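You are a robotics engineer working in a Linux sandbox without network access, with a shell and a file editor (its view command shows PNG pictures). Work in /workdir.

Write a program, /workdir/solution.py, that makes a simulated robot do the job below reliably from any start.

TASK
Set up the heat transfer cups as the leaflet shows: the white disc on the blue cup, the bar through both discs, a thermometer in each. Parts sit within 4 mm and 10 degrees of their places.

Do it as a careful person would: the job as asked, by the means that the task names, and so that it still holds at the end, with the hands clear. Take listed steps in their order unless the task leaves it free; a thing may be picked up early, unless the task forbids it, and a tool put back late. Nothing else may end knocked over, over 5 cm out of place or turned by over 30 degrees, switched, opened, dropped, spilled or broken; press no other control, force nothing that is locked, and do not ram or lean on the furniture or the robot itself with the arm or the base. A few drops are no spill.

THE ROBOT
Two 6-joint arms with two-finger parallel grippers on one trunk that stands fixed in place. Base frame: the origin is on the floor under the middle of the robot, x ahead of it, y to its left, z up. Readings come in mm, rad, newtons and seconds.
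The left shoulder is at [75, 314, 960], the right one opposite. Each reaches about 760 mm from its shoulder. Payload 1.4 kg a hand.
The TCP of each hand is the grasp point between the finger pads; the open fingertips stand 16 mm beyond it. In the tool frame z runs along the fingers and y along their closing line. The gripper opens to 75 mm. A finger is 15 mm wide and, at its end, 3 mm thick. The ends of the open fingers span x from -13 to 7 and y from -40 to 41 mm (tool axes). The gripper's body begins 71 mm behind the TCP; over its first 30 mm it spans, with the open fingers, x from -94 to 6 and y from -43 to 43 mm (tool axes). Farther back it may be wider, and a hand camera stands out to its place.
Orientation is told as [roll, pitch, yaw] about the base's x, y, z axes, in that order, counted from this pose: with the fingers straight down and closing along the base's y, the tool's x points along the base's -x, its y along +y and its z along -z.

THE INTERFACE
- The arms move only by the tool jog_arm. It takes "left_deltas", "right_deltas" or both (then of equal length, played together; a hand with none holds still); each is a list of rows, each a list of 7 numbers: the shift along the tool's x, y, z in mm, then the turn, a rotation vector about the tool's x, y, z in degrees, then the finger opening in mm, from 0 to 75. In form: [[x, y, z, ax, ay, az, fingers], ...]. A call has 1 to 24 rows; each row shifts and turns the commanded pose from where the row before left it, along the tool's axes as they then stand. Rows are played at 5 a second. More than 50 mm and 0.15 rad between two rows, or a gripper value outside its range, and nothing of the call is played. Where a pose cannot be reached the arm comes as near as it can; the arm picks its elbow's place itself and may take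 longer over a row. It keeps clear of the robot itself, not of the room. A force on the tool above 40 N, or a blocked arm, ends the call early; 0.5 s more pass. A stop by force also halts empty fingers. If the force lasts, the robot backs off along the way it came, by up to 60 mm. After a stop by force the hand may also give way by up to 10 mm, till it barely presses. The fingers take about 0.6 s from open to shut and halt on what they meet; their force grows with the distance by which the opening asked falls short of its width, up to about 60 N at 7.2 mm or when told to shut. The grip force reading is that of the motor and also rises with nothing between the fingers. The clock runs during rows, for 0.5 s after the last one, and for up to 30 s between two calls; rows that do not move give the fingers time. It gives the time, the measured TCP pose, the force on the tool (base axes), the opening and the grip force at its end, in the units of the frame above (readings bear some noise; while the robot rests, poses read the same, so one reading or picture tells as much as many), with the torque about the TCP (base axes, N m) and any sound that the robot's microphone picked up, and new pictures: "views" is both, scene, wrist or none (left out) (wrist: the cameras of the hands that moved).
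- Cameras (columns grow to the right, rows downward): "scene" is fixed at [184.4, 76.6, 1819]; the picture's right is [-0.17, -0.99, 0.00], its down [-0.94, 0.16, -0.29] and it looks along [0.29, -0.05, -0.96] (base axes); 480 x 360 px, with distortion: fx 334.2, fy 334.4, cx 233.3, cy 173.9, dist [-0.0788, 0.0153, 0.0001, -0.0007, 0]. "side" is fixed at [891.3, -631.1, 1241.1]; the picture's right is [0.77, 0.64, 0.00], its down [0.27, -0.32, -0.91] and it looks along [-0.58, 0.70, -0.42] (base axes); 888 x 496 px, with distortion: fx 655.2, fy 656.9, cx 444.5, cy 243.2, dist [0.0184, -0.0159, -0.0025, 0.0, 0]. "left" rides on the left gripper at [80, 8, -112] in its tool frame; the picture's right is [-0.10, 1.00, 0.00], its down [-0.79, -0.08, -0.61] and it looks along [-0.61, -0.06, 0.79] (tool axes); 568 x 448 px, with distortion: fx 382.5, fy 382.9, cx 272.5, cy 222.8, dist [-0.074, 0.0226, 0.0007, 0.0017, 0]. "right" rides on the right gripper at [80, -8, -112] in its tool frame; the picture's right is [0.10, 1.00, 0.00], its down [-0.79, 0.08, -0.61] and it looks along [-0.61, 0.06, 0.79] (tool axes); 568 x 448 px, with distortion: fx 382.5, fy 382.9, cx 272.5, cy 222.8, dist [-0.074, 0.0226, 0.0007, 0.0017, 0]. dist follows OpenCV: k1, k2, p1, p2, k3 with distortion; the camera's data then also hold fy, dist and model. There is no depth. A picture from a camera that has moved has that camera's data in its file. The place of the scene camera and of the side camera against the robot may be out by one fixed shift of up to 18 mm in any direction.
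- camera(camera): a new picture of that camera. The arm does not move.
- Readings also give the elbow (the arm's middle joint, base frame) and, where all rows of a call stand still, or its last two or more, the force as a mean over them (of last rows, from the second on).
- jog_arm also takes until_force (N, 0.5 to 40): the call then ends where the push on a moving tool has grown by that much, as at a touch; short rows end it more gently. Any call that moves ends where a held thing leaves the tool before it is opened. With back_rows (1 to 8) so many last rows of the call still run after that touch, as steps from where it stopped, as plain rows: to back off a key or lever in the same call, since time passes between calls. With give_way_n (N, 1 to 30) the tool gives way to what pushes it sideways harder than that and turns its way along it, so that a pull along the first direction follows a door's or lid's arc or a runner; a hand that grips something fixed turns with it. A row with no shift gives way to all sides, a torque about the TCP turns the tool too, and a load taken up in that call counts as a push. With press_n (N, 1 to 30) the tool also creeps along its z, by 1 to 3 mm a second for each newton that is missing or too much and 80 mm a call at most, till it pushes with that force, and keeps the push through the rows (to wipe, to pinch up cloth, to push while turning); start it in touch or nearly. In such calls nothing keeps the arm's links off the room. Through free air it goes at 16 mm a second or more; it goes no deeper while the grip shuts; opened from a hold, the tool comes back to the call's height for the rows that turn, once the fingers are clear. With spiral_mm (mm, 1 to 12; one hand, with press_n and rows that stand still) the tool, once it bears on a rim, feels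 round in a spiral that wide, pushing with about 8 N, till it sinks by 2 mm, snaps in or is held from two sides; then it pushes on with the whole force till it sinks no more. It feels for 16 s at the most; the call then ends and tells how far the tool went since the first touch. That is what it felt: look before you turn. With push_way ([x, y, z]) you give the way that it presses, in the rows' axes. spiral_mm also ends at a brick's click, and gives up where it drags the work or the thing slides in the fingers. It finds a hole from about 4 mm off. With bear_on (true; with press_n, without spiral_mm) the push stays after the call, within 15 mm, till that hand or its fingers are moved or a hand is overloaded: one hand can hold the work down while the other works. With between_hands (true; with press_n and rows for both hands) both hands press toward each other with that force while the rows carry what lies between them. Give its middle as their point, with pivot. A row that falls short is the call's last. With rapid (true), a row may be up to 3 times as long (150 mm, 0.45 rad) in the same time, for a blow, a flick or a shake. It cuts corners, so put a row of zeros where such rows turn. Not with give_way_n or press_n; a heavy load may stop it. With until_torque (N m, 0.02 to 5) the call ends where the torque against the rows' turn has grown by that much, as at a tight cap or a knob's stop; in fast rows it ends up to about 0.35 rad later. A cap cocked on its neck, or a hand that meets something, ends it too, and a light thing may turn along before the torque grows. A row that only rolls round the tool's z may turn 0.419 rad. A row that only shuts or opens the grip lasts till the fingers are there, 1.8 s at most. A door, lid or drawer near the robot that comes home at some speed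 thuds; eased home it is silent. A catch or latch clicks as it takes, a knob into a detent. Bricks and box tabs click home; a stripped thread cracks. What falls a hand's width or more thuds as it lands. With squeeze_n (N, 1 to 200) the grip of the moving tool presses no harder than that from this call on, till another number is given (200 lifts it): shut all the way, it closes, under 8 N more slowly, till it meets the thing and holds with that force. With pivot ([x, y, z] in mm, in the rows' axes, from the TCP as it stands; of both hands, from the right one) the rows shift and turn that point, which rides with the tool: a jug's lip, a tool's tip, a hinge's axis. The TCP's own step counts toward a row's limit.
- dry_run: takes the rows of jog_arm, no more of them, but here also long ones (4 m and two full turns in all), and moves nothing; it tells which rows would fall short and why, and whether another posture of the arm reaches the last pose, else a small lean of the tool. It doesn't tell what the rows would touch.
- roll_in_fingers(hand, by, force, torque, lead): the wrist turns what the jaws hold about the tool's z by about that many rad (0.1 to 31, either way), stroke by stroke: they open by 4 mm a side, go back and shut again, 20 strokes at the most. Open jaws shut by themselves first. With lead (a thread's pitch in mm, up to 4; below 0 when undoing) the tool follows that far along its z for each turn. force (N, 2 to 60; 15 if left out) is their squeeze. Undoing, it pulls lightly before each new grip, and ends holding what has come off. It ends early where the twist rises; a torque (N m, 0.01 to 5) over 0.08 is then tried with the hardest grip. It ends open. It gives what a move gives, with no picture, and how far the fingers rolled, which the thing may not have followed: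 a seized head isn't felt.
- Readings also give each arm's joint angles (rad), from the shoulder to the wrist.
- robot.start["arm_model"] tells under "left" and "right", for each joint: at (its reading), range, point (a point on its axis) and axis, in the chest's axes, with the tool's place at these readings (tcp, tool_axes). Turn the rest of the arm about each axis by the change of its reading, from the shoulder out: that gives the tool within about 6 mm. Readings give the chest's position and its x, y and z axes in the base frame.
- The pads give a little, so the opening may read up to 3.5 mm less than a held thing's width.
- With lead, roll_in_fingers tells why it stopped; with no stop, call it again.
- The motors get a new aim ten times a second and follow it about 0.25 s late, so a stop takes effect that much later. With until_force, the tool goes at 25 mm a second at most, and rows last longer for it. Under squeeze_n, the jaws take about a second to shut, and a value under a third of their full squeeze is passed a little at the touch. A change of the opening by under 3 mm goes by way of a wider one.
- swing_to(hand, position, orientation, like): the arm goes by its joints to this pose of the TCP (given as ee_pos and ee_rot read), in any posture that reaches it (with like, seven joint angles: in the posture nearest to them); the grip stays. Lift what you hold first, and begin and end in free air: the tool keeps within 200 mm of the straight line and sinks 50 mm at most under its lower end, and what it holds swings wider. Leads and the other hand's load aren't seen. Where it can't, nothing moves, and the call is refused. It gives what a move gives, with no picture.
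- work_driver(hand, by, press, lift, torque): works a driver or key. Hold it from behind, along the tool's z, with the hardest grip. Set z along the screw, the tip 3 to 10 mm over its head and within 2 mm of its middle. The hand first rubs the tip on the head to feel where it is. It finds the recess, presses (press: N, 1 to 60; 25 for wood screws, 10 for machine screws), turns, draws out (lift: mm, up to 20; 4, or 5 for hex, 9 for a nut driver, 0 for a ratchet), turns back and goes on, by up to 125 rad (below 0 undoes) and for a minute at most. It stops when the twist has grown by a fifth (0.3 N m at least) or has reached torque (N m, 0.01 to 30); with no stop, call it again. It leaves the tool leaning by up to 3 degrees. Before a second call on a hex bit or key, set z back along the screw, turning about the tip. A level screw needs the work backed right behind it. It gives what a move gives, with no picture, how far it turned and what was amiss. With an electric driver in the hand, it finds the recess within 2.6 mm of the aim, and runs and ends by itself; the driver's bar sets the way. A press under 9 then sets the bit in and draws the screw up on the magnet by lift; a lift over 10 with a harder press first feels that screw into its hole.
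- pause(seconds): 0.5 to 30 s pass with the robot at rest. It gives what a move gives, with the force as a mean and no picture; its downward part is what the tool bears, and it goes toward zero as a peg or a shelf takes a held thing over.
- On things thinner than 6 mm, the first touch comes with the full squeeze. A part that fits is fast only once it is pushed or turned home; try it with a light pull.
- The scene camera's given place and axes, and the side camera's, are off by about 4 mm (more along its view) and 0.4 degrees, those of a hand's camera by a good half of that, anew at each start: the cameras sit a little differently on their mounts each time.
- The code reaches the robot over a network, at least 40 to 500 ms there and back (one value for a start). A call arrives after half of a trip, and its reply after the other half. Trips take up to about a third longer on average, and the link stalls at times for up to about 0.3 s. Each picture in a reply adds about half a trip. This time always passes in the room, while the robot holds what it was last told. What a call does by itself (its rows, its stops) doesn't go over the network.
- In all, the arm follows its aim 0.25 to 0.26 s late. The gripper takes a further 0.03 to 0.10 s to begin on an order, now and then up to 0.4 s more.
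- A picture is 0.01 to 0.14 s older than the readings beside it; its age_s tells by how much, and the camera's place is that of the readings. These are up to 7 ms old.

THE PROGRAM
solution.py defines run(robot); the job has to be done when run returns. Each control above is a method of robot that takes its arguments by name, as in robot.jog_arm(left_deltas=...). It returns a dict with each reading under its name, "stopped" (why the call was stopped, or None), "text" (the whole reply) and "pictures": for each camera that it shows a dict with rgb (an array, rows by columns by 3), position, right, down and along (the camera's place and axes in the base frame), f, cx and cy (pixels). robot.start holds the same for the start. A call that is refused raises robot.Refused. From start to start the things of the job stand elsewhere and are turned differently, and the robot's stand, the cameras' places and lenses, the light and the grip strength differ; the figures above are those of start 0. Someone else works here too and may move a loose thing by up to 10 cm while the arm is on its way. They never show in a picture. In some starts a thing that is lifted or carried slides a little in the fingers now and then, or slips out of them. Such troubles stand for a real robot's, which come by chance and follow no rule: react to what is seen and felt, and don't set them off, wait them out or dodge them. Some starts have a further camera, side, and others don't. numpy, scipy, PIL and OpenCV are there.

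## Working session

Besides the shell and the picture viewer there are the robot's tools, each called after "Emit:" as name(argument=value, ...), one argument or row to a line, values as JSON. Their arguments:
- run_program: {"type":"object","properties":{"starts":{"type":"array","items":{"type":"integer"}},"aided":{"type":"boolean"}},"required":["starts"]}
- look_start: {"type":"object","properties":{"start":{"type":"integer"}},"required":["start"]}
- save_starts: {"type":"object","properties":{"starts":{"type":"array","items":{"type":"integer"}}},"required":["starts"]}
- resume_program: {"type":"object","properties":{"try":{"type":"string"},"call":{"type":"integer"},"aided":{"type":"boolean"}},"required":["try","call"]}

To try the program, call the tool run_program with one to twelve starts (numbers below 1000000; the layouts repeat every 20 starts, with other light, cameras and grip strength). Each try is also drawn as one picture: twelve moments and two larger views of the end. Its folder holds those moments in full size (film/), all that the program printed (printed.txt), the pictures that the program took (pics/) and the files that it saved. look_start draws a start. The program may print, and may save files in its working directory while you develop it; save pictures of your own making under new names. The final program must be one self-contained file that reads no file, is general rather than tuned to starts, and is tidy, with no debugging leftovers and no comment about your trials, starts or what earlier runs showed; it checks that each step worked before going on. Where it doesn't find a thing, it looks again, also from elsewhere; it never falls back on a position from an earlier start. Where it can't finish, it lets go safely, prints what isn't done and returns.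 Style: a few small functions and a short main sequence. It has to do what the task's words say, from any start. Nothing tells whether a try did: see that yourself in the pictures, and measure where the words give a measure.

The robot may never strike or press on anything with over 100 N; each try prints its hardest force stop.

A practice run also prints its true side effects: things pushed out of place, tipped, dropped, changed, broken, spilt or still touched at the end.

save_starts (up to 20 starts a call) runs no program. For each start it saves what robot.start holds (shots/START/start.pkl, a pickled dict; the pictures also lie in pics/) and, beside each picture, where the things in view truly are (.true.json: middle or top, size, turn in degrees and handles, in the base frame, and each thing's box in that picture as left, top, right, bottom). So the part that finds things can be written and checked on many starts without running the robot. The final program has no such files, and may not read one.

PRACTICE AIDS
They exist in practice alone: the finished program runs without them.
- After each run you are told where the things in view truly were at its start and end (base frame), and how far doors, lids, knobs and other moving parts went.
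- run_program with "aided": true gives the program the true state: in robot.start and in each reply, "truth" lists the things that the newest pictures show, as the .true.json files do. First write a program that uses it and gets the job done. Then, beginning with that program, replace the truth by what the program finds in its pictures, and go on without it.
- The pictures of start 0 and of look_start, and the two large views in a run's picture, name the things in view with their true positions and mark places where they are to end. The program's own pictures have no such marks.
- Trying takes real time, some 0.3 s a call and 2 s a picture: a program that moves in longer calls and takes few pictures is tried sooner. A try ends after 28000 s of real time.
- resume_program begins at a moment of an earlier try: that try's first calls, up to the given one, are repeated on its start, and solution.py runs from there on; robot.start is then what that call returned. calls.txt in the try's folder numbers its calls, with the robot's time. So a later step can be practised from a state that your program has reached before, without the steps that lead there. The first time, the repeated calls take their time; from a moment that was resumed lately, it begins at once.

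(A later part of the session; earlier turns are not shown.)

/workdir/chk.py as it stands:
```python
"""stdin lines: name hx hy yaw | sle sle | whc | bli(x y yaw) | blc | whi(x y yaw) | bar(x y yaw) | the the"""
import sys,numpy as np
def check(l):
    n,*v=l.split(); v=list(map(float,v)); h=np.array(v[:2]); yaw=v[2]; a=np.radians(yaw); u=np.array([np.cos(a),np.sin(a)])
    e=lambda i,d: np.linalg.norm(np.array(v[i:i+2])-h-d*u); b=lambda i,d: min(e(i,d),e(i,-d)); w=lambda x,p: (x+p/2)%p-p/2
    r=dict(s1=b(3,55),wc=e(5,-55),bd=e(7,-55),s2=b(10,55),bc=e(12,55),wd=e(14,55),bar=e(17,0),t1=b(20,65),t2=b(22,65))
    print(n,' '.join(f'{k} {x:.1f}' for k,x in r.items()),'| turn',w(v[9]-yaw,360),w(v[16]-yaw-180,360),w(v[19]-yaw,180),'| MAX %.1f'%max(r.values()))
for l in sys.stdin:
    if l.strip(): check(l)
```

Emit:
run_program(
  starts=[241,242,243,244,245,246,247,256,255,253,269,274],
)

```text
start 241: the program ran to its end; ended at 1286 s after 484 calls; force stops 0; side effects: none; picture: runs/025_start241/film.png
truly, at the start (base frame, mm): weighted cup holder middle [501.0, 122.0, 752.0], turned -40.0 degrees; small sleeve middle [311.0, 111.0, 770.0], turned -179.0 degrees; small white cup middle [392.0, 301.0, 777.0], turned -88.0 degrees; small black disc middle [233.0, 233.0, 749.0], turned 115.0 degrees; small sleeve middle [390.0, 471.0, 770.0], turned -122.0 degrees; small blue cup middle [394.0, -79.0, 777.0], turned 102.0 degrees; small white disc middle [742.0, -260.0, 749.0], turned 29.0 degrees; small wrapped bar middle [697.0, 39.0, 812.0], turned -45.0 degrees; short thermometer middle [646.0, -100.0, 848.0], turned -75.0 degrees; short thermometer middle [707.0, -81.0, 848.0], turned -75.0 degrees
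truly, at the end (base frame, mm): weighted cup holder middle [501.0, 122.0, 752.0], turned -40.0 degrees; small sleeve middle [543.0, 85.0, 780.0], turned 106.0 degrees; small white cup middle [461.0, 157.0, 793.0], turned -108.0 degrees; small black disc middle [461.0, 157.0, 833.0], turned -46.0 degrees; small sleeve middle [460.0, 157.0, 780.0], turned -145.0 degrees; small blue cup middle [543.0, 85.0, 793.0], turned 75.0 degrees; small white disc middle [543.0, 84.0, 833.0], turned 143.0 degrees; small wrapped bar middle [501.0, 120.0, 824.0], turned -42.0 degrees; short thermometer middle [550.0, 78.0, 860.0], turned -36.0 degrees; short thermometer middle [455.0, 164.0, 860.0], turned 80.0 degrees; stopwatch middle [22.0, 550.0, 748.0], turned -60.0 degrees

start 242: the program ran to its end; ended at 1369 s after 515 calls; force stops 0; side effects: none; picture: runs/025_start242/film.png
truly, at the start (base frame, mm): weighted cup holder middle [537.0, 86.0, 752.0], turned 33.0 degrees; small sleeve middle [319.0, 239.0, 770.0], turned -89.0 degrees; small white cup middle [474.0, 272.0, 777.0], turned -155.0 degrees; small black disc middle [565.0, 308.0, 749.0], turned 145.0 degrees; small sleeve middle [388.0, 465.0, 770.0], turned -148.0 degrees; small blue cup middle [596.0, -362.0, 777.0], turned -160.0 degrees; small white disc middle [447.0, -345.0, 749.0], turned 89.0 degrees; small wrapped bar middle [564.0, -111.0, 812.0], turned -110.0 degrees; short thermometer middle [473.0, -250.0, 848.0], turned -100.0 degrees; short thermometer middle [537.0, -258.0, 848.0], turned -100.0 degrees; drilled block middle [504.0, -252.0, 762.0], turned -100.0 degrees; bar stand middle [564.0, -111.0, 755.0], turned -110.0 degrees
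truly, at the end (base frame, mm): weighted cup holder middle [537.0, 86.0, 752.0], turned 33.0 degrees; small sleeve middle [491.0, 55.0, 780.0], turned -13.0 degrees; small white cup middle [491.0, 54.0, 793.0], turned -180.0 degrees; small black disc middle [491.0, 55.0, 833.0], turned 33.0 degrees; small sleeve middle [584.0, 115.0, 780.0], turned -170.0 degrees; small blue cup middle [584.0, 115.0, 793.0], turned -109.0 degrees; small white disc middle [583.0, 114.0, 833.0], turned -150.0 degrees; small wrapped bar middle [537.0, 85.0, 824.0], turned -147.0 degrees; short thermometer middle [591.0, 120.0, 860.0], turned 98.0 degrees; short thermometer middle [482.0, 49.0, 860.0], turned -62.0 degrees; green and blue rung middle [295.0, -615.0, 753.0], turned -4.0 degrees; green and blue rung middle [295.0, -540.0, 753.0], turned -176.0 degrees; red and yellow rung middle [295.0, -690.0, 753.0], turned 6.0 degrees; loupe middle [340.0, 720.0, 751.0], turned -70.0 degrees; thumb nut middle [435.0, -540.0, 749.0], turned -90.0 degrees; red and yellow rung middle [450.0, -615.0, 753.0], turned 3.0 degrees

start 243: the program ran to its end; ended at 1035 s after 428 calls; force stops 0; side effects: none; picture: runs/025_start243/film.png
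truly, at the start (base frame, mm): weighted cup holder middle [428.0, -7.0, 752.0], turned 145.0 degrees; small sleeve middle [430.0, 213.0, 770.0], turned -70.0 degrees; small white cup middle [529.0, 163.0, 777.0], turned 91.0 degrees; small black disc middle [617.0, -14.0, 749.0], turned 68.0 degrees; small sleeve middle [505.0, 326.0, 770.0], turned 34.0 degrees; small blue cup middle [437.0, -170.0, 777.0], turned 67.0 degrees; small white disc middle [663.0, -373.0, 749.0], turned -152.0 degrees; small wrapped bar middle [537.0, -223.0, 812.0], turned -102.0 degrees; short thermometer middle [399.0, -377.0, 848.0], turned -74.0 degrees; short thermometer middle [459.0, -357.0, 848.0], turned -74.0 degrees; green and blue rung middle [295.0, -640.0, 753.0], turned -176.0 degrees; loupe middle [340.0, 620.0, 751.0], turned -70.0 degrees; drilled block middle [427.0, -366.0, 762.0], turned -74.0 degrees; green and blue rung middle [295.0, -715.0, 753.0], turned -4.0 degrees; thumb nut middle [435.0, -640.0, 749.0], turned -90.0 degrees; stopwatch middle [454.0, 624.0, 748.0], turned -105.0 degrees
truly, at the end (base frame, mm): weighted cup holder middle [428.0, -7.0, 752.0], turned 145.0 degrees; small sleeve middle [474.0, -38.0, 780.0], turned -108.0 degrees; small white cup middle [475.0, -39.0, 793.0], turned 49.0 degrees; small black disc middle [475.0, -39.0, 833.0], turned 145.0 degrees; small sleeve middle [383.0, 24.0, 780.0], turned -10.0 degrees; small blue cup middle [384.0, 24.0, 793.0], turned 110.0 degrees; small white disc middle [384.0, 23.0, 833.0], turned -32.0 degrees; small wrapped bar middle [430.0, -7.0, 824.0], turned -34.0 degrees; short thermometer middle [484.0, -44.0, 860.0], turned -41.0 degrees; short thermometer middle [374.0, 29.0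, 860.0], turned -24.0 degrees; green and blue rung middle [295.0, -640.0, 753.0], turned -176.0 degrees; loupe middle [340.0, 620.0, 751.0], turned -70.0 degrees; green and blue rung middle [295.0, -715.0, 753.0], turned -4.0 degrees; red and yellow rung middle [295.0, -790.0, 753.0], turned 6.0 degrees; stopwatch middle [454.0, 624.0, 748.0], turned -105.0 degrees; thumb nut middle [435.0, -640.0, 749.0], turned -90.0 degrees

start 244: the program ran to its end; ended at 1126 s after 463 calls; force stops 0; side effects: none; picture: runs/025_start244/film.png
truly, at the start (base frame, mm): weighted cup holder middle [372.0, 24.0, 752.0], turned -147.0 degrees; small sleeve middle [572.0, 45.0, 770.0], turned 31.0 degrees; small white cup middle [242.0, 213.0, 777.0], turned -57.0 degrees; small black disc middle [478.0, 212.0, 749.0], turned -2.0 degrees; small sleeve middle [486.0, 326.0, 770.0], turned -92.0 degrees; small blue cup middle [424.0, -163.0, 777.0], turned -55.0 degrees; small white disc middle [319.0, -247.0, 749.0], turned -112.0 degrees; small wrapped bar middle [564.0, -244.0, 812.0], turned -72.0 degrees; short thermometer middle [539.0, -374.0, 848.0], turned -81.0 degrees; short thermometer middle [602.0, -361.0, 848.0], turned -81.0 degrees; green and blue rung middle [245.0, -640.0, 753.0], turned -176.0 degrees; thumb nut middle [385.0, -640.0, 749.0], turned -90.0 degrees; green and blue rung middle [245.0, -715.0, 753.0], turned -4.0 degrees; red and yellow rung middle [400.0, -715.0, 753.0], turned 3.0 degrees; red and yellow rung middle [245.0, -790.0, 753.0], turned 6.0 degrees; drilled block middle [569.0, -367.0, 762.0], turned -81.0 degrees
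truly, at the end (base frame, mm): weighted cup holder middle [372.0, 24.0, 752.0], turned -147.0 degrees; small sleeve middle [326.0, -7.0, 780.0], turned 18.0 degrees; small white cup middle [419.0, 54.0, 793.0], turned -112.0 degrees; small black disc middle [419.0, 54.0, 833.0], turned -146.0 degrees; small sleeve middle [419.0, 54.0, 780.0], turned -124.0 degrees; small blue cup middle [326.0, -7.0, 793.0], turned -13.0 degrees; small white disc middle [326.0, -6.0, 833.0], turned 34.0 degrees; small wrapped bar middle [372.0, 24.0, 824.0], turned 34.0 degrees; short thermometer middle [427.0, 60.0, 860.0], turned -33.0 degrees; short thermometer middle [317.0, -11.0, 860.0], turned -25.0 degrees; green and blue rung middle [245.0, -640.0, 753.0], turned -176.0 degrees; green and blue rung middle [245.0, -715.0, 753.0], turned -4.0 degrees; loupe middle [290.0, 620.0, 751.0], turned -70.0 degrees; red and yellow rung middle [245.0, -790.0, 753.0], turned 6.0 degrees; thumb nut middle [385.0, -640.0, 749.0], turned -90.0 degrees; stopwatch middle [404.0, 624.0, 748.0], turned -105.0 degrees

start 245: the program ran to its end; ended at 1029 s after 440 calls; force stops 0; side effects: none; picture: runs/025_start245/film.png
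truly, at the start (base frame, mm): weighted cup holder middle [457.0, 64.0, 752.0], turned 80.0 degrees; small sleeve middle [596.0, 270.0, 770.0], turned 124.0 degrees; small white cup middle [433.0, 389.0, 777.0], turned 119.0 degrees; small black disc middle [491.0, 293.0, 749.0], turned 68.0 degrees; small sleeve middle [532.0, 400.0, 770.0], turned 160.0 degrees; small blue cup middle [591.0, 119.0, 777.0], turned -134.0 degrees; small white disc middle [511.0, -182.0, 749.0], turned -6.0 degrees; small wrapped bar middle [634.0, -153.0, 812.0], turned -81.0 degrees; short thermometer middle [430.0, -280.0, 848.0], turned -85.0 degrees; short thermometer middle [494.0, -272.0, 848.0], turned -85.0 degrees; green and blue rung middle [345.0, -590.0, 753.0], turned -176.0 degrees; drilled block middle [461.0, -275.0, 762.0], turned -85.0 degrees; loupe middle [390.0, 670.0, 751.0], turned -70.0 degrees; green and blue rung middle [345.0, -665.0, 753.0], turned -4.0 degrees; thumb nut middle [485.0, -590.0, 749.0], turned -90.0 degrees; red and yellow rung middle [345.0, -740.0, 753.0], turned 6.0 degrees
truly, at the end (base frame, mm): weighted cup holder middle [457.0, 64.0, 752.0], turned 80.0 degrees; small sleeve middle [447.0, 9.0, 780.0], turned 80.0 degrees; small white cup middle [446.0, 9.0, 793.0], turned 81.0 degrees; small black disc middle [447.0, 9.0, 833.0], turned 82.0 degrees; small sleeve middle [467.0, 118.0, 780.0], turned 132.0 degrees; small blue cup middle [467.0, 118.0, 793.0], turned -142.0 degrees; small white disc middle [468.0, 118.0, 833.0], turned -104.0 degrees; small wrapped bar middle [457.0, 64.0, 824.0], turned -101.0 degrees; short thermometer middle [469.0, 128.0, 860.0], turned -74.0 degrees; short thermometer middle [445.0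, -1.0, 860.0], turned -40.0 degrees; green and blue rung middle [345.0, -590.0, 753.0], turned -176.0 degrees; green and blue rung middle [345.0, -665.0, 753.0], turned -4.0 degrees; loupe middle [390.0, 670.0, 751.0], turned -70.0 degrees; red and yellow rung middle [345.0, -740.0, 753.0], turned 6.0 degrees

start 246: the program ran to its end; ended at 1211 s after 468 calls; force stops 0; side effects: none; picture: runs/025_start246/film.png
truly, at the start (base frame, mm): weighted cup holder middle [339.0, 27.0, 752.0], turned -15.0 degrees; small sleeve middle [568.0, 88.0, 770.0], turned 152.0 degrees; small white cup middle [482.0, 300.0, 777.0], turned 23.0 degrees; small black disc middle [360.0, 180.0, 749.0], turned 156.0 degrees; small sleeve middle [463.0, 387.0, 770.0], turned 161.0 degrees; small blue cup middle [605.0, -249.0, 777.0], turned -98.0 degrees; small white disc middle [397.0, -137.0, 749.0], turned -68.0 degrees; small wrapped bar middle [542.0, -117.0, 812.0], turned -119.0 degrees; short thermometer middle [447.0, -268.0, 848.0], turned -94.0 degrees; short thermometer middle [511.0, -270.0, 848.0], turned -94.0 degrees; green and blue rung middle [245.0, -540.0, 753.0], turned -176.0 degrees; thumb nut middle [385.0, -540.0, 749.0], turned -90.0 degrees; green and blue rung middle [245.0, -615.0, 753.0], turned -4.0 degrees; red and yellow rung middle [400.0, -615.0, 753.0], turned 3.0 degrees; drilled block middle [478.0, -268.0, 762.0], turned -94.0 degrees; red and yellow rung middle [245.0, -690.0, 753.0], turned 6.0 degrees
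truly, at the end (base frame, mm): weighted cup holder middle [339.0, 27.0, 752.0], turned -15.0 degrees; small sleeve middle [392.0, 12.0, 780.0], turned 139.0 degrees; small white cup middle [287.0, 41.0, 793.0], turned -27.0 degrees; small black disc middle [287.0, 41.0, 833.0], turned -15.0 degrees; small sleeve middle [286.0, 42.0, 780.0], turned 27.0 degrees; small blue cup middle [392.0, 11.0, 793.0], turned -82.0 degrees; small white disc middle [392.0, 12.0, 833.0], turned 165.0 degrees; small wrapped bar middle [340.0, 27.0, 824.0], turned 164.0 degrees; short thermometer middle [401.0, 9.0, 860.0], turned -48.0 degrees; short thermometer middle [276.0, 44.0, 860.0], turned -36.0 degrees; green and blue rung middle [245.0, -615.0, 753.0], turned -4.0 degrees; green and blue rung middle [245.0, -540.0, 753.0], turned -176.0 degrees; red and yellow rung middle [245.0, -690.0, 753.0], turned 6.0 degrees; loupe middle [290.0, 720.0, 751.0], turned -70.0 degrees; thumb nut middle [385.0, -540.0, 749.0], turned -90.0 degrees; red and yellow rung middle [400.0, -615.0, 753.0], turned 3.0 degrees

start 247: the program ran to its end; ended at 1222 s after 459 calls; force stops 0; side effects: none; picture: runs/025_start247/film.png
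truly, at the start (base frame, mm): weighted cup holder middle [456.0, -38.0, 752.0], turned 152.0 degrees; small sleeve middle [587.0, 114.0, 770.0], turned 14.0 degrees; small white cup middle [552.0, 240.0, 777.0], turned 51.0 degrees; small black disc middle [398.0, 121.0, 749.0], turned -5.0 degrees; small sleeve middle [397.0, 297.0, 770.0], turned -120.0 degrees; small blue cup middle [363.0, -344.0, 777.0], turned 161.0 degrees; small white disc middle [733.0, -327.0, 749.0], turned -106.0 degrees; small wrapped bar middle [599.0, -229.0, 812.0], turned -80.0 degrees; short thermometer middle [503.0, -350.0, 848.0], turned -93.0 degrees; short thermometer middle [567.0, -351.0, 848.0], turned -93.0 degrees; loupe middle [340.0, 620.0, 751.0], turned -70.0 degrees; green and blue rung middle [295.0, -640.0, 753.0], turned -176.0 degrees; stopwatch middle [454.0, 624.0, 748.0], turned -105.0 degrees; green and blue rung middle [295.0, -715.0, 753.0], turned -4.0 degrees; thumb nut middle [435.0, -640.0, 749.0], turned -90.0 degrees; drilled block middle [534.0, -349.0, 762.0], turned -93.0 degrees
truly, at the end (base frame, mm): weighted cup holder middle [456.0, -38.0, 752.0], turned 152.0 degrees; small sleeve middle [504.0, -63.0, 780.0], turned -27.0 degrees; small white cup middle [505.0, -63.0, 793.0], turned 14.0 degrees; small black disc middle [505.0, -63.0, 833.0], turned 154.0 degrees; small sleeve middle [407.0, -12.0, 780.0], turned -162.0 degrees; small blue cup middle [407.0, -12.0, 793.0], turned -161.0 degrees; small white disc middle [407.0, -12.0, 833.0], turned -29.0 degrees; small wrapped bar middle [455.0, -38.0, 824.0], turned -27.0 degrees; short thermometer middle [513.0, -68.0, 860.0], turned -64.0 degrees; short thermometer middle [399.0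, -8.0, 860.0], turned -54.0 degrees; green and blue rung middle [295.0, -640.0, 753.0], turned -176.0 degrees; loupe middle [340.0, 620.0, 751.0], turned -70.0 degrees; green and blue rung middle [295.0, -715.0, 753.0], turned -4.0 degrees; red and yellow rung middle [295.0, -790.0, 753.0], turned 6.0 degrees; thumb nut middle [435.0, -640.0, 749.0], turned -90.0 degrees; stopwatch middle [454.0, 624.0, 748.0], turned -105.0 degrees

start 256: the program ran to its end; ended at 1177 s after 460 calls; force stops 0; side effects: none; picture: runs/025_start256/film.png
truly, at the start (base frame, mm): weighted cup holder middle [333.0, -21.0, 752.0], turned -176.0 degrees; small sleeve middle [386.0, -167.0, 770.0], turned 172.0 degrees; small white cup middle [484.0, 138.0, 777.0], turned 131.0 degrees; small black disc middle [611.0, 263.0, 749.0], turned 90.0 degrees; small sleeve middle [451.0, 245.0, 770.0], turned -90.0 degrees; small blue cup middle [337.0, -270.0, 777.0], turned -135.0 degrees; small white disc middle [555.0, -60.0, 749.0], turned 141.0 degrees; small wrapped bar middle [529.0, -267.0, 812.0], turned -98.0 degrees; short thermometer middle [518.0, -441.0, 848.0], turned -103.0 degrees; short thermometer middle [581.0, -453.0, 848.0], turned -103.0 degrees; green and blue rung middle [295.0, -740.0, 753.0], turned -176.0 degrees; drilled block middle [549.0, -445.0, 762.0], turned -103.0 degrees; thumb nut middle [435.0, -740.0, 749.0], turned -90.0 degrees; green and blue rung middle [295.0, -815.0, 753.0], turned -4.0 degrees; bar stand middle [529.0, -267.0, 755.0], turned -98.0 degrees
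truly, at the end (base frame, mm): weighted cup holder middle [333.0, -21.0, 752.0], turned -176.0 degrees; small sleeve middle [278.0, -26.0, 780.0], turned -140.0 degrees; small white cup middle [387.0, -18.0, 793.0], turned 92.0 degrees; small black disc middle [387.0, -18.0, 833.0], turned -174.0 degrees; small sleeve middle [388.0, -18.0, 780.0], turned 174.0 degrees; small blue cup middle [277.0, -26.0, 793.0], turned -140.0 degrees; small white disc middle [277.0, -26.0, 833.0], turned 5.0 degrees; small wrapped bar middle [332.0, -21.0, 824.0], turned 4.0 degrees; short thermometer middle [396.0, -17.0, 860.0], turned -65.0 degrees; short thermometer middle [266.0, -27.0, 860.0], turned -30.0 degrees; loupe middle [340.0, 520.0, 751.0], turned -70.0 degrees; green and blue rung middle [295.0, -740.0, 753.0], turned -176.0 degrees; green and blue rung middle [295.0, -815.0, 753.0], turned -4.0 degrees

start 255: the program ran to its end; ended at 2067 s after 799 calls; force stops 0; side effects: none; picture: runs/025_start255/film.png
truly, at the start (base frame, mm): weighted cup holder middle [515.0, 154.0, 752.0], turned 124.0 degrees; small sleeve middle [271.0, 221.0, 770.0], turned 28.0 degrees; small white cup middle [465.0, 410.0, 777.0], turned -82.0 degrees; small black disc middle [608.0, 458.0, 749.0], turned -167.0 degrees; small sleeve middle [282.0, 440.0, 770.0], turned -129.0 degrees; small blue cup middle [356.0, -345.0, 777.0], turned -163.0 degrees; small white disc middle [326.0, -246.0, 749.0], turned 113.0 degrees; small wrapped bar middle [485.0, -108.0, 812.0], turned -95.0 degrees; short thermometer middle [546.0, -230.0, 848.0], turned -124.0 degrees; short thermometer middle [600.0, -264.0, 848.0], turned -124.0 degrees; green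 and blue rung middle [245.0, -490.0, 753.0], turned -176.0 degrees; thumb nut middle [385.0, -490.0, 749.0], turned -90.0 degrees; green and blue rung middle [245.0, -565.0, 753.0], turned -4.0 degrees; red and yellow rung middle [400.0, -565.0, 753.0], turned 3.0 degrees; red and yellow rung middle [245.0, -640.0, 753.0], turned 6.0 degrees; red and yellow rung middle [400.0, -640.0, 753.0], turned 174.0 degrees
truly, at the end (base frame, mm): weighted cup holder middle [515.0, 154.0, 752.0], turned 124.0 degrees; small sleeve middle [546.0, 108.0, 780.0], turned 122.0 degrees; small white cup middle [546.0, 107.0, 793.0], turned -102.0 degrees; small black disc middle [545.0, 108.0, 833.0], turned 123.0 degrees; small sleeve middle [484.0, 200.0, 780.0], turned -81.0 degrees; small blue cup middle [485.0, 200.0, 793.0], turned -170.0 degrees; small white disc middle [486.0, 199.0, 833.0], turned -56.0 degrees; small wrapped bar middle [516.0, 153.0, 824.0], turned -57.0 degrees; short thermometer middle [479.0, 206.0, 860.0], turned -19.0 degrees; short thermometer middle [550.0, 99.0, 860.0], turned -6.0 degrees; green and blue rung middle [245.0, -565.0, 753.0], turned -4.0 degrees; red and yellow rung middle [245.0, -640.0, 753.0], turned 6.0 degrees; loupe middle [290.0, 770.0, 751.0], turned -70.0 degrees; thumb nut middle [385.0, -490.0, 749.0], turned -90.0 degrees; red and yellow rung middle [400.0, -565.0, 753.0], turned 3.0 degrees; red and yellow rung middle [400.0, -640.0, 753.0], turned 174.0 degrees

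start 253: the program ran to its end; ended at 1145 s after 456 calls; force stops 0; side effects: none; picture: runs/025_start253/film.png
truly, at the start (base frame, mm): weighted cup holder middle [518.0, 82.0, 752.0], turned -95.0 degrees; small sleeve middle [496.0, 264.0, 770.0], turned 7.0 degrees; small white cup middle [626.0, 95.0, 777.0], turned 55.0 degrees; small black disc middle [571.0, 363.0, 749.0], turned 20.0 degrees; small sleeve middle [364.0, 314.0, 770.0], turned -179.0 degrees; small blue cup middle [390.0, -228.0, 777.0], turned 47.0 degrees; small white disc middle [365.0, 129.0, 749.0], turned 167.0 degrees; small wrapped bar middle [500.0, -126.0, 812.0], turned -99.0 degrees; short thermometer middle [503.0, -278.0, 848.0], turned -122.0 degrees; short thermometer middle [559.0, -309.0, 848.0], turned -122.0 degrees; bar stand middle [500.0, -126.0, 755.0], turned -99.0 degrees; drilled block middle [531.0, -291.0, 762.0], turned -122.0 degrees
truly, at the end (base frame, mm): weighted cup holder middle [518.0, 82.0, 752.0], turned -95.0 degrees; small sleeve middle [514.0, 28.0, 780.0], turned -37.0 degrees; small white cup middle [524.0, 137.0, 793.0], turned 55.0 degrees; small black disc middle [524.0, 138.0, 833.0], turned -99.0 degrees; small sleeve middle [524.0, 137.0, 780.0], turned 159.0 degrees; small blue cup middle [514.0, 28.0, 793.0], turned 21.0 degrees; small white disc middle [515.0, 28.0, 833.0], turned 85.0 degrees; small wrapped bar middle [519.0, 83.0, 824.0], turned -95.0 degrees; short thermometer middle [525.0, 148.0, 860.0], turned -12.0 degrees; short thermometer middle [514.0, 17.0, 860.0], turned -87.0 degrees; green and blue rung middle [295.0, -615.0, 753.0], turned -4.0 degrees; green and blue rung middle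 [295.0, -540.0, 753.0], turned -176.0 degrees; red and yellow rung middle [295.0, -690.0, 753.0], turned 6.0 degrees; loupe middle [340.0, 720.0, 751.0], turned -70.0 degrees; thumb nut middle [435.0, -540.0, 749.0], turned -90.0 degrees; red and yellow rung middle [450.0, -615.0, 753.0], turned 3.0 degrees

start 269: the program ran to its end; ended at 1059 s after 450 calls; force stops 0; side effects: none; picture: runs/025_start269/film.png
truly, at the start (base frame, mm): weighted cup holder middle [463.0, 60.0, 752.0], turned 137.0 degrees; small sleeve middle [661.0, 233.0, 770.0], turned 178.0 degrees; small white cup middle [484.0, 367.0, 777.0], turned 111.0 degrees; small black disc middle [638.0, 340.0, 749.0], turned -127.0 degrees; small sleeve middle [502.0, 232.0, 770.0], turned -36.0 degrees; small blue cup middle [681.0, 82.0, 777.0], turned -1.0 degrees; small white disc middle [507.0, -111.0, 749.0], turned -117.0 degrees; small wrapped bar middle [640.0, -49.0, 812.0], turned -73.0 degrees; short thermometer middle [493.0, -300.0, 848.0], turned -68.0 degrees; short thermometer middle [552.0, -273.0, 848.0], turned -68.0 degrees; green and blue rung middle [395.0, -540.0, 753.0], turned -176.0 degrees; green and blue rung middle [395.0, -615.0, 753.0], turned -4.0 degrees; red and yellow rung middle [395.0, -690.0, 753.0], turned 6.0 degrees; thumb nut middle [535.0, -540.0, 749.0], turned -90.0 degrees; drilled block middle [521.0, -285.0, 762.0], turned -68.0 degrees; red and yellow rung middle [550.0, -615.0, 753.0], turned 3.0 degrees
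truly, at the end (base frame, mm): weighted cup holder middle [463.0, 60.0, 752.0], turned 137.0 degrees; small sleeve middle [504.0, 22.0, 780.0], turned 152.0 degrees; small white cup middle [504.0, 22.0, 793.0], turned 161.0 degrees; small black disc middle [504.0, 21.0, 833.0], turned 139.0 degrees; small sleeve middle [423.0, 97.0, 780.0], turned -65.0 degrees; small blue cup middle [423.0, 97.0, 793.0], turned 27.0 degrees; small white disc middle [424.0, 97.0, 833.0], turned -42.0 degrees; small wrapped bar middle [464.0, 59.0, 824.0], turned -43.0 degrees; short thermometer middle [511.0, 14.0, 860.0], turned -36.0 degrees; short thermometer middle [415.0, 104.0, 860.0], turned -18.0 degrees; green and blue rung middle [395.0, -615.0, 753.0], turned -4.0 degrees; green and blue rung middle [395.0, -540.0, 753.0], turned -176.0 degrees; red and yellow rung middle [395.0, -690.0, 753.0], turned 6.0 degrees; loupe middle [440.0, 720.0, 751.0], turned -70.0 degrees

start 274: the program ran to its end; ended at 1180 s after 447 calls; force stops 0; side effects: none; picture: runs/025_start274/film.png
truly, at the start (base frame, mm): weighted cup holder middle [392.0, 119.0, 752.0], turned 22.0 degrees; small sleeve middle [642.0, 372.0, 770.0], turned 149.0 degrees; small white cup middle [434.0, 367.0, 777.0], turned 166.0 degrees; small black disc middle [500.0, 491.0, 749.0], turned 176.0 degrees; small sleeve middle [302.0, 368.0, 770.0], turned 171.0 degrees; small blue cup middle [396.0, -202.0, 777.0], turned 102.0 degrees; small white disc middle [323.0, -56.0, 749.0], turned 29.0 degrees; small wrapped bar middle [518.0, -68.0, 812.0], turned -107.0 degrees; short thermometer middle [485.0, -236.0, 848.0], turned -120.0 degrees; short thermometer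 middle [542.0, -265.0, 848.0], turned -120.0 degrees; green and blue rung middle [245.0, -490.0, 753.0], turned -176.0 degrees; thumb nut middle [385.0, -490.0, 749.0], turned -90.0 degrees; green and blue rung middle [245.0, -565.0, 753.0], turned -4.0 degrees; red and yellow rung middle [400.0, -565.0, 753.0], turned 3.0 degrees; red and yellow rung middle [245.0, -640.0, 753.0], turned 6.0 degrees; drilled block middle [513.0, -248.0, 762.0], turned -120.0 degrees
truly, at the end (base frame, mm): weighted cup holder middle [392.0, 118.0, 752.0], turned 22.0 degrees; small sleeve middle [444.0, 138.0, 780.0], turned 135.0 degrees; small white cup middle [342.0, 97.0, 793.0], turned 133.0 degrees; small black disc middle [343.0, 97.0, 833.0], turned 21.0 degrees; small sleeve middle [341.0, 98.0, 780.0], turned 124.0 degrees; small blue cup middle [444.0, 138.0, 793.0], turned -157.0 degrees; small white disc middle [444.0, 138.0, 833.0], turned -157.0 degrees; small wrapped bar middle [393.0, 117.0, 824.0], turned -158.0 degrees; short thermometer middle [452.0, 141.0, 860.0], turned -70.0 degrees; short thermometer middle [332.0, 93.0, 860.0], turned -65.0 degrees; green and blue rung middle [245.0, -565.0, 753.0], turned -4.0 degrees; red and yellow rung middle [245.0, -640.0, 753.0], turned 6.0 degrees; green and blue rung middle [245.0, -490.0, 753.0], turned -176.0 degrees; loupe middle [290.0, 770.0, 751.0], turned -70.0 degrees; thumb nut middle [385.0, -490.0, 749.0], turned -90.0 degrees; red and yellow rung middle [400.0, -565.0, 753.0], turned 3.0 degrees
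```

```bash
cd /workdir; export OMP_NUM_THREADS=1 OPENBLAS_NUM_THREADS=1; python chk.py <<'EOF'
241 501 122 -40 543 85 461 157 461 157 -46 460 157 543 85 543 84 143 501 120 -42 550 78 455 164
242 537 86 33 491 55 491 54 491 55 33 584 115 584 115 583 114 -150 537 85 -147 591 120 482 49
243 428 -7 145 474 -38 475 -39 475 -39 145 383 24 384 24 384 23 -32 430 -7 -34 484 -44 374 29
244 372 24 -147 326 -7 419 54 419 54 -146 419 54 326 -7 326 -6 34 372 24 34 427 60 317 -11
245 457 64 80 447 9 446 9 447 9 82 467 118 467 118 468 118 -104 457 64 -101 469 128 445 -1
246 339 27 -15 392 12 287 41 287 41 -15 286 42 392 11 392 12 165 340 27 164 401 9 276 44
247 456 -38 152 504 -63 505 -63 505 -63 154 407 -12 407 -12 407 -12 -29 455 -38 -27 513 -68 399 -8
256 333 -21 -176 278 -26 387 -18 387 -18 -174 388 -18 277 -26 277 -26 5 332 -21 4 396 -17 266 -27
255 515 154 124 546 108 546 107 545 108 123 484 200 485 200 486 199 -56 516 153 -57 479 206 550 99
253 518 82 -95 514 28 524 137 524 138 -99 524 137 514 28 515 28 85 519 83 -95 525 148 514 17
269 463 60 137 504 22 504 22 504 21 139 423 97 423 97 424 97 -42 464 59 -43 511 14 415 104
274 392 118 22 444 138 342 97 343 97 21 341 98 444 138 444 138 -157 393 117 -158 452 141 332 93
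EOF
for d in runs/024_* runs/025_*; do echo "$d: $(wc -l < $d/calls.txt) calls; printed: $(cat $d/printed.txt | tr '\n' ' ' | cut -c1-200)"; done; head -30 runs/025_start255/calls.txt | cut -c1-200; ls runs/025_start255 runs/025_start255/pics | head -40
```

```text
241 s1 1.7 wc 2.2 bd 2.2 s2 1.2 bc 1.7 wd 2.6 bar 2.0 t1 2.4 t2 3.8 | turn -6.0 3.0 -2.0 | MAX 3.8
242 s1 1.1 wc 2.0 bd 1.1 s2 1.3 bc 1.3 wd 2.0 bar 1.0 t1 1.5 t2 1.7 | turn 0.0 -3.0 0.0 | MAX 2.0
243 s1 1.1 wc 2.0 bd 2.0 s2 0.5 bc 1.2 wd 1.9 bar 2.0 t1 2.8 t2 1.5 | turn 0.0 3.0 1.0 | MAX 2.8
244 s1 1.1 wc 0.9 bd 0.9 s2 0.9 bc 1.1 wd 0.1 bar 0.0 t1 0.8 t2 0.6 | turn 1.0 1.0 1.0 | MAX 1.1
245 s1 0.9 wc 1.7 bd 0.9 s2 0.5 bc 0.5 wd 1.5 bar 0.0 t1 0.7 t2 1.2 | turn 2.0 -4.0 -1.0 | MAX 1.7
246 s1 0.8 wc 1.2 bd 1.2 s2 0.8 bc 1.8 wd 0.8 bar 1.0 t1 1.4 t2 0.3 | turn 0.0 0.0 -1.0 | MAX 1.8
247 s1 1.0 wc 0.9 bd 0.9 s2 0.5 bc 0.5 wd 0.5 bar 1.0 t1 0.6 t2 0.6 | turn 2.0 -1.0 1.0 | MAX 1.0
256 s1 1.2 wc 1.2 bd 1.2 s2 0.8 bc 1.6 wd 1.6 bar 1.0 t1 1.9 t2 2.6 | turn 2.0 1.0 0.0 | MAX 2.6
255 s1 0.5 wc 1.4 bd 0.9 s2 0.5 bc 0.9 wd 1.9 bar 1.4 t1 1.9 t2 1.7 | turn -1.0 0.0 -1.0 | MAX 1.9
253 s1 1.1 wc 1.2 bd 1.7 s2 1.2 bc 1.1 wd 2.0 bar 1.4 t1 1.8 t2 1.7 | turn -4.0 0.0 0.0 | MAX 2.0
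269 s1 0.9 wc 0.9 bd 1.7 s2 0.6 bc 0.6 wd 1.3 bar 1.4 t1 1.7 t2 0.6 | turn 2.0 1.0 0.0 | MAX 1.7
274 s1 1.2 wc 1.1 bd 2.0 s2 0.6 bc 1.2 wd 1.2 bar 1.4 t1 1.4 t2 0.7 | turn -1.0 1.0 0.0 | MAX 2.0
runs/024_start229: 487 calls; printed: 
runs/024_start230: 529 calls; printed: 
runs/024_start231: 455 calls; printed: 
runs/024_start232: 450 calls; printed: 
runs/024_start233: 490 calls; printed: 
runs/024_start234: 441 calls; printed: 
runs/024_start235: 608 calls; printed: 
runs/024_start237: 442 calls; printed: 
runs/024_start238: 457 calls; printed: 
runs/024_start239: 438 calls; printed: 
runs/024_start240: 528 calls; printed: 
runs/024_start268: 568 calls; printed: 
runs/025_start241: 484 calls; printed: 
runs/025_start242: 515 calls; printed: 
runs/025_start243: 428 calls; printed: 
runs/025_start244: 463 calls; printed: 
runs/025_start245: 440 calls; printed: 
runs/025_start246: 468 calls; printed: 
runs/025_start247: 459 calls; printed: 
runs/025_start253: 456 calls; printed: 
runs/025_start255: 799 calls; printed: 
runs/025_start256: 460 calls; printed: 
runs/025_start269: 450 calls; printed: 
runs/025_start274: 447 calls; printed: 
1 5.7 s jog_arm
2 8.1 s jog_arm
3 13.8 s jog_arm
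4 15.0 s jog_arm
5 15.2 s camera
6 26.2 s jog_arm
7 29.3 s jog_arm
8 30.3 s jog_arm
9 38.8 s jog_arm
10 41.9 s jog_arm
11 47.5 s jog_arm
12 50.5 s jog_arm
13 51.6 s jog_arm
14 60.7 s jog_arm
15 63.7 s jog_arm
16 69.4 s jog_arm
17 74.2 s jog_arm
18 75.2 s jog_arm
19 81.8 s jog_arm
20 86.6 s jog_arm
21 92.5 s jog_arm
22 98.1 s jog_arm
23 100.5 s jog_arm
24 101.6 s jog_arm
25 107.9 s jog_arm
26 113.5 s jog_arm
27 115.8 s jog_arm
28 116.0 s camera
29 122.3 s jog_arm
30 123.5 s jog_arm
runs/025_start255:
calls.txt
film
film.png
pics
printed.txt
solution.py

runs/025_start255/pics:
000_left.json
000_left.png
000_right.json
000_right.png
000_scene.json
000_scene.png
000_side.json
000_side.png
007_scene.json
007_scene.png
011_left.json
011_left.png
018_right.json
018_right.png
025_left.json
025_left.png
035_right.json
035_right.png
041_scene.json
041_scene.png
045_left.json
045_left.png
050_left.json
050_left.png
059_left.json
059_left.png
063_left.json
063_left.png
068_left.json
068_left.png
083_left.json
```

View /workdir/runs/025_start255/film.png

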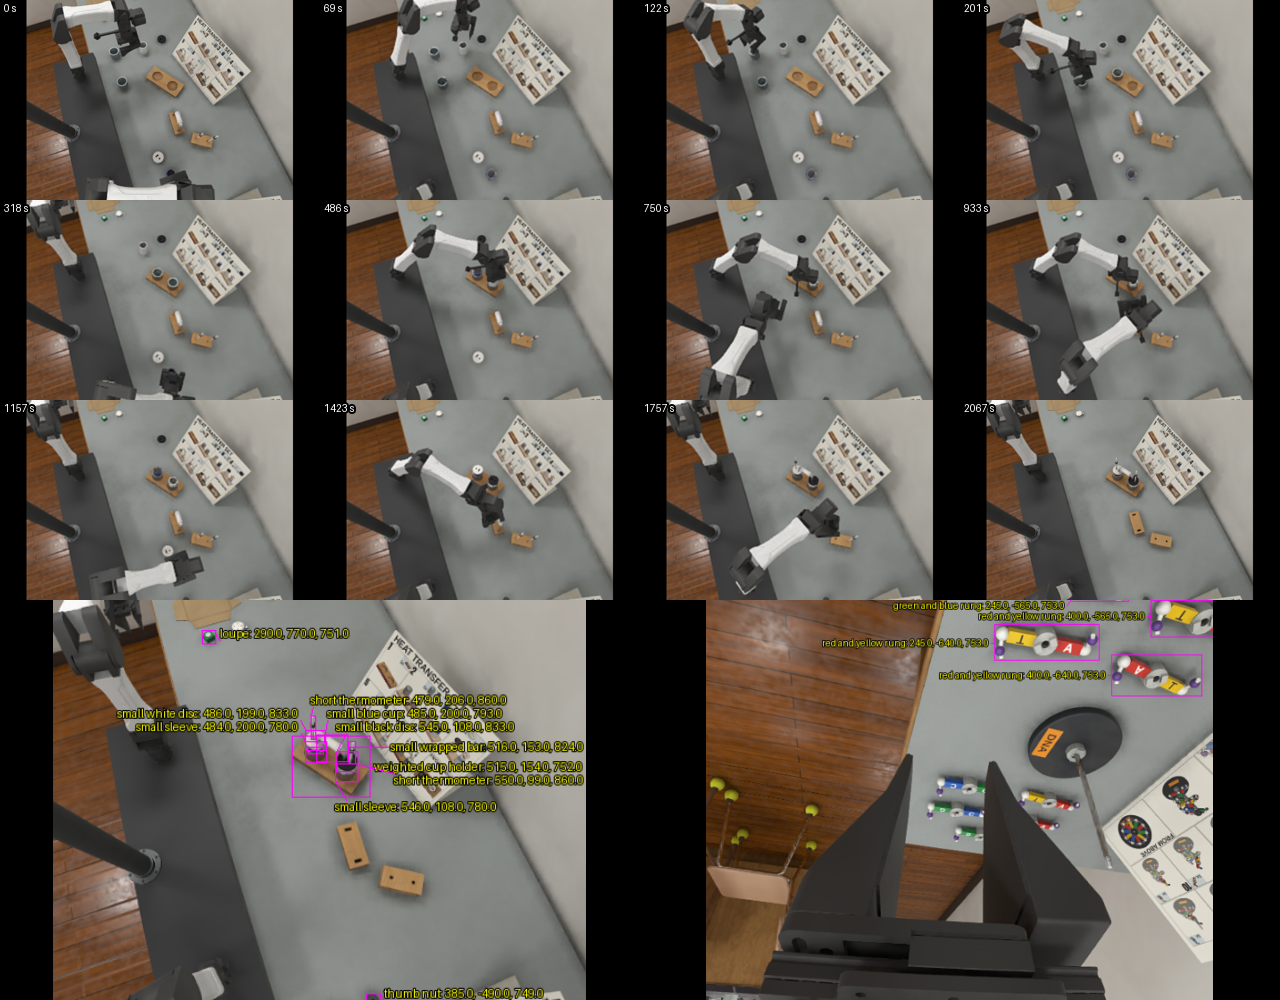

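```bash
cd /workdir; cat mont.py; echo; ls runs/025_start255/pics/*.png | xargs -n1 basename | tr '\n' ' '; echo; cat runs/025_start255/pics/050_left.json | head -c 1200; echo; cat sm.sh; cat res.sh; cat devrun.py
```

```text
import sys,cv2,numpy as np
def mont(ims,out='v/a.png',cols=3,scale=1):
    ims=[cv2.imread(i) if isinstance(i,str) else i for i in ims]
    if scale!=1: ims=[cv2.resize(i,None,fx=scale,fy=scale,interpolation=cv2.INTER_CUBIC if scale>1 else cv2.INTER_AREA) for i in ims]
    h=max(i.shape[0] for i in ims); w=max(i.shape[1] for i in ims); cols=min(cols,len(ims)); rows=-(-len(ims)//cols)
    M=np.zeros((rows*h,cols*w,3),np.uint8)
    for k,i in enumerate(ims): M[k//cols*h:k//cols*h+i.shape[0],k%cols*w:k%cols*w+i.shape[1]]=i
    cv2.imwrite(out,M)
if __name__=='__main__': mont(sys.argv[3:],cols=int(sys.argv[1]),scale=float(sys.argv[2]))

000_left.png 000_right.png 000_scene.png 000_side.png 007_scene.png 011_left.png 018_right.png 025_left.png 035_right.png 041_scene.png 045_left.png 050_left.png 059_left.png 063_left.png 068_left.png 083_left.png 087_left.png 092_left.png 099_left.png 103_left.png 107_left.png 113_left.png 122_left.png 128_right.png 133_right.png 140_right.png 143_right.png 148_right.png 151_left.png 155_left.png 156_right.png 165_left.png 166_right.png 175_left.png 176_right.png 182_left.png 185_left.png 192_left.png 195_left.png 199_left.png 207_left.png 210_left.png 219_left.png 228_left.png 234_right.png 242_left.png 248_left.png 253_left.png 257_left.png 262_right.png 265_right.png 268_right.png 270_right.png 275_left.png 276_right.png 278_left.png 279_right.png 290_left.png 298_left.png 299_right.png 301_left.png 302_right.png 313_left.png 320_left.png 321_right.png 324_left.png 325_right.png 337_left.png 342_left.png 343_right.png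 355_left.png 362_left.png 363_right.png 365_left.png 366_right.png 381_left.png 385_left.png 389_right.png 393_right.png 395_right.png 398_right.png 405_left.png 406_right.png 418_left.png 425_left.png 426_right.png 431_left.png 432_right.png 444_left.png 447_left.png 448_right.png 451_left.png 452_right.png 462_left.png 470_left.png 471_right.png 473_left.png 474_right.png 484_left.png 486_left.png 487_right.png 502_left.png 514_right.png 521_left.png 523_left.png 525_left.png 538_left.png 541_left.png 545_left.png 548_right.png 558_left.png 559_right.png 565_left.png 568_left.png 575_left.png 577_left.png 581_left.png 585_right.png 587_left.png 588_right.png 597_left.png 598_right.png 602_right.png 609_left.png 611_left.png 613_left.png 620_left.png 622_left.png 626_left.png 630_right.png 633_right.png 640_left.png 641_right.png 647_left.png 648_right.png 658_left.png 665_left.png 669_right.png 673_right.png 680_right.png 683_right.png 686_left.png 690_left.png 701_left.png 705_left.png 709_right.png 711_right.png 718_left.png 719_right.png 729_left.png 730_right.png 740_left.png 741_right.png 746_right.png 750_right.png 758_right.png 762_right.png 765_left.png 769_left.png 783_left.png 787_left.png 790_right.png 793_right.png 796_right.png 800_left.png 801_right.png 803_right.png 805_right.png 811_left.png 812_right.png 816_right.png 823_left.png 824_right.png 826_right.png 829_right.png 847_left.png 848_right.png 857_left.png 858_right.png 
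{"position": [224.1, 545.6, 925.5], "right": [0.8978, 0.4405, -0.0036], "down": [0.2814, -0.5671, 0.7741], "along": [0.339, -0.696, -0.633], "f": 382.5, "cx": 272.5, "cy": 222.8, "fy": 382.9, "dist": [-0.074, 0.0226, 0.0007, 0.0017, 0], "model": "radial", "age_s": 0.028}
#!/bin/sh
# summary of troubles in runs
for d in /workdir/runs/$1*; do echo "## $(basename $d)"; grep -E 'TROUBLE|TEXT|missing|RELAY|Error' $d/log.txt | sed 's/ c[0-9]* / /' | cut -c1-${2:-200} | uniq -c | head -${3:-14}; done
#!/bin/sh
# res.sh RUN STEP [UNTIL]
cat > /workdir/solution.py <<F
import sys
sys.path.insert(0,'/workdir')
import devrun
def run(robot): devrun.run(robot,${1:+resume='/workdir/runs/$1/step$2.pkl',}until=${3:-99})
F
[ -n "$1" ] && grep "STEP $2" /workdir/runs/$1/log.txt; date
"""development wrapper: logging, overlays, checkpoints"""
import sys,os,pickle,time,traceback
os.environ['OMP_NUM_THREADS']=os.environ['OPENBLAS_NUM_THREADS']='1'
import core
from core import *
from dbg import draw,KIND
cv2.setNumThreads(1)
np.set_printoptions(precision=1,suppress=True,linewidth=170)
LOG=open('log.txt','w',buffering=1)
def say(*a): print(*a,file=LOG)
S=dict(calls=0,n=0,ms=[],t=0,truth=None,trims=[])
class Spy:
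    def __init__(s,r): s.r=r; s.start=r.start; s.Refused=r.Refused
    def __getattr__(s,k):
        f=getattr(s.r,k)
        def g(**kw):
            S['calls']+=1; r=f(**kw); S['t']=r.get('time',S['t'])
            if r.get('truth'): S['truth']=r['truth']
            ex=[l for l in r['text'].split('\n') if l and not l.startswith(('left','right','chest','time','truth'))]
            if (ex and k!='camera' and not r['pictures']) or r.get('stopped') or 'sound' in r['text']: say('  TEXT',S['calls'],r.get('stopped'),ex)
            return r
        return g
class P(pickle.Pickler):
    def persistent_id(s,o): return 'robot' if isinstance(o,Spy) else None
def save(name,obj):
    with open(name,'wb') as f: P(f).dump(obj)
def load(name,robot=None):
    class U(pickle.Unpickler):
        def persistent_load(s,p): return robot
    return U(open(name,'rb')).load()
def rel(part,seat):
    D=inv(seat.pose())@part.pose(); return f'xyz {(part.pose()-seat.pose())[:3,3]} rot {rotvec(D)/DEG}'
def short(k): return k[:2]+k[-3:-2] if ' ' in k else k[:3]
def desc(m): return ('' if m.ok else 'NO')+f'[{m.worth():.2f} s{m.surprise:.0f}] '+','.join(f'{short(t.kind)} {s/max(n,1):.2f}/{n:.0f}' for t,s,n in zip(m.things,m.scores,m.counts) if n>11)
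def stack():
    T=S['truth']; h=[x for x in T if 'holder' in x['name']]
    if h: S['h']=h[0]
    h=S.get('h')
    if not h: return ''
    c=np.array(h['centre'][:2]); u=np.array([np.cos(h['yaw']*DEG),np.sin(h['yaw']*DEG)]); o=[]
    for x in T:
        k=KIND.get(x['name']); d=np.array(x['centre'][:2])-c
        if k in HOLDS and np.linalg.norm(d)<75:
            sg=np.sign(d@u); e=d-sg*u*{'bar':0,'thermometer':65}.get(k,55); o.append((0 if k=='bar' else sg,x['centre'][2],f"{short(k)}{'-0+'[int(sg)+1]} {e[0]:.1f},{e[1]:.1f}"+(f" t{(x['yaw']-h['yaw']+90)%180-90:.0f}" if 'disc' in k or k=='bar' else '')))
    return f"h {c} {h['yaw']} | "+'; '.join(x[2] for x in sorted(o))
def dev(t,*a):
    if t=='hit': return
    if t=='trim': S['trims'].append(np.linalg.norm(a[1])); return
    if S['trims'] and t not in('fit','match','miss'): say('   trim',np.array(S['trims'])); S['trims']=[]
    if t=='fit': a[0].debug=a[1:]
    elif t in('match','miss'): a[0].ok=t=='match'; S['ms'].append(a[0])
    elif t=='picture':
        b,pic=a; S['n']+=1; ms=[m for m in S['ms'] if m.counts.sum()>11]; S['ms']=[]
        cv2.imwrite(f'o{S["n"]:03d}.jpg',draw(pic,ms,2)[::-1,::-1] if pic.camera.parent else draw(pic,ms,2,True),[1,88])
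        say(f'pic {S["n"]} c{S["calls"]} t{S["t"]:.0f}',getattr(pic.camera.parent,'side','scene'),' | '.join(map(desc,ms)))
    elif t=='slot': say(f'pic  slot {a[0].kind} {a[1]/DEG:.0f} {a[2]:.2f}/{a[3]:.2f}')
    elif t=='label': say('pic  label',a[0],len(a[1]),np.median(a[1],0) if len(a[1]) else '')
    elif t=='plan':
        part,arm,g,c,direct=a; say(f'PLAN {part.kind} {part.point()} yaw {yaw_of(part.pose())/DEG:.0f} {arm.side} pitch {np.degrees(np.arccos(-g[2,2])):.0f} cost {c:.1f}', 'direct' if direct else 'RELAY')
    elif t=='grip':
        arm,part=a; say(f'  grip c{S["calls"]} opening {arm.opening} force',arm.reply[arm.side+'_gripper_force'],'point',apply(inv(arm.pose())@part.pose(),HOLDS[part.kind][0]*Z[None])[0])
    elif t=='hover':
        b,arm,part,seat=a; say(f'  hover c{S["calls"]}',rel(part,seat),f'sd {doubt_of(b,part,seat):.2f} point',apply(part.local,HOLDS[part.kind][0]*Z[None])[0])
    elif t=='lower':
        arm,part,seat,h=a; say(f'    lower {h:.1f}',rel(part,seat),'F',np.array(arm.reply[arm.side+'_contact_force']))
    elif t=='placed':
        say('PLACED',a[1].kind,rel(a[1],a[2]),'at',a[1].point())
        if S['truth']: say('   truth',[(x['centre'],x['foot_top_z'],x['yaw'],x.get('tilt')) for x in S['truth'] if KIND.get(x['name'])==a[1].kind])
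        if S['truth']: say('   stack',stack())
    elif t=='trial': pass
    elif t=='seek':
        tr=a[1]; say('  seek',a[0].kind,*[f'{e:.0f} {apply(p,MIDDLES[a[0].kind][None])[0]} az {np.degrees(np.arctan2(p[1,2],p[0,2])):.0f} tilt {tilt_of(p)/DEG:.0f};' for e,p in tr[:1]+[x for x in tr if x[1][:3,2]@tr[0][1][:3,2]<.9][:1]+[a[2]]])
        if S['truth']: say('   truth',[(x['centre'],x['yaw'],x.get('tilt')) for x in S['truth'] if KIND.get(x['name'])==a[0].kind])
    elif t=='before': save(f'b{S["n"]+1:03d}.pkl',(a[0],a[1].camera,a[2]))
    elif t=='trouble': say('TROUBLE',f'c{S["calls"]}',*a,'@',[f'{f.name}:{f.lineno}' for f in traceback.extract_tb(a[0].__traceback__)][1:])
    else: say(' ',t,*a)
core.dev=dev
DROPS=set()
_travel=Arm.travel
def travel(self,goal):
    if self.load and S.get('step') in DROPS:
        DROPS.discard(S['step']); rng=np.random.default_rng(S['calls'])
        path=find_path(self.side,self.angles(),goal,self.balls(),self.world.solids(but=[self,self.load]),self.load if S['step']>3 else None,self.world.rng); k=min(int(rng.integers(4,12)),len(path)-4)
        self.follow(path[:k],rest=0); self.grip=75.; say('DROP',self.load.kind,self.load.point(),'after call',S['calls']); self.follow(path[k:k+3],rest=0); self.fingers(75)
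        raise Trouble('test drop')
    _travel(self,goal)
Arm.travel=travel
def run(robot,resume=None,until=99,drops=(),order=None):
    DROPS.update(drops)
    spy=Spy(robot); t0=time.time(); bench=None
    try:
        if resume: bench,steps,first,S['calls']=load(resume,spy)
        else:
            bench=Bench(spy); get_bearings(bench); steps=steps_of(bench); first=0
            say('FOUND',*[f'{short(t.kind)} {t.point()[:2]} {yaw_of(t.pose())/DEG:.0f};' for t in bench.things])
        for i in range(first,min(until,len(steps))):
            save(f'step{i}.pkl',(bench,steps,i,S['calls'])); say(f'=== STEP {i} after call {S["calls"]} t {S["t"]:.0f} real {time.time()-t0:.0f}')
            S['step']=i; fit_part(bench,*steps[i])
        clear_hands(bench)
        print('done')
    except Exception as e:
        say(traceback.format_exc()); print('FAILED',repr(e)); save('fail.pkl',bench); clear_hands(bench)
    print(f'real {time.time()-t0:.0f} cpu {time.process_time():.0f}')

def watch_truth():
    """log the truth after each call near a seat"""
    _lower,_check,_play=core.lower,core.check_seat,Arm.play
    def lower(arm,part,seat,h):
        S['watch']=(part,seat); return _lower(arm,part,seat,h)
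    def check(*a):
        S['watch']=None; return _check(*a)
    def play(self,commands=(),rest=3,**o):
        _play(self,commands,rest,**o)
        if S.get('watch') and 'views' not in o and miss_of(*S['watch'])[2]<16:
            part,seat=S['watch']; r=self.robot.camera(camera=self.side)
            t=[x for x in S['truth'] if KIND.get(x['name'])==part.kind]
            say('      W',[f.name for f in traceback.extract_stack()][-4:-1],'open %.1f'%self.opening,'bel',miss_of(part,seat),[(x['foot_top_z'],x.get('tilt')) for x in t],stack().split('|')[-1])
    core.lower,core.check_seat,Arm.play=lower,check,play
```

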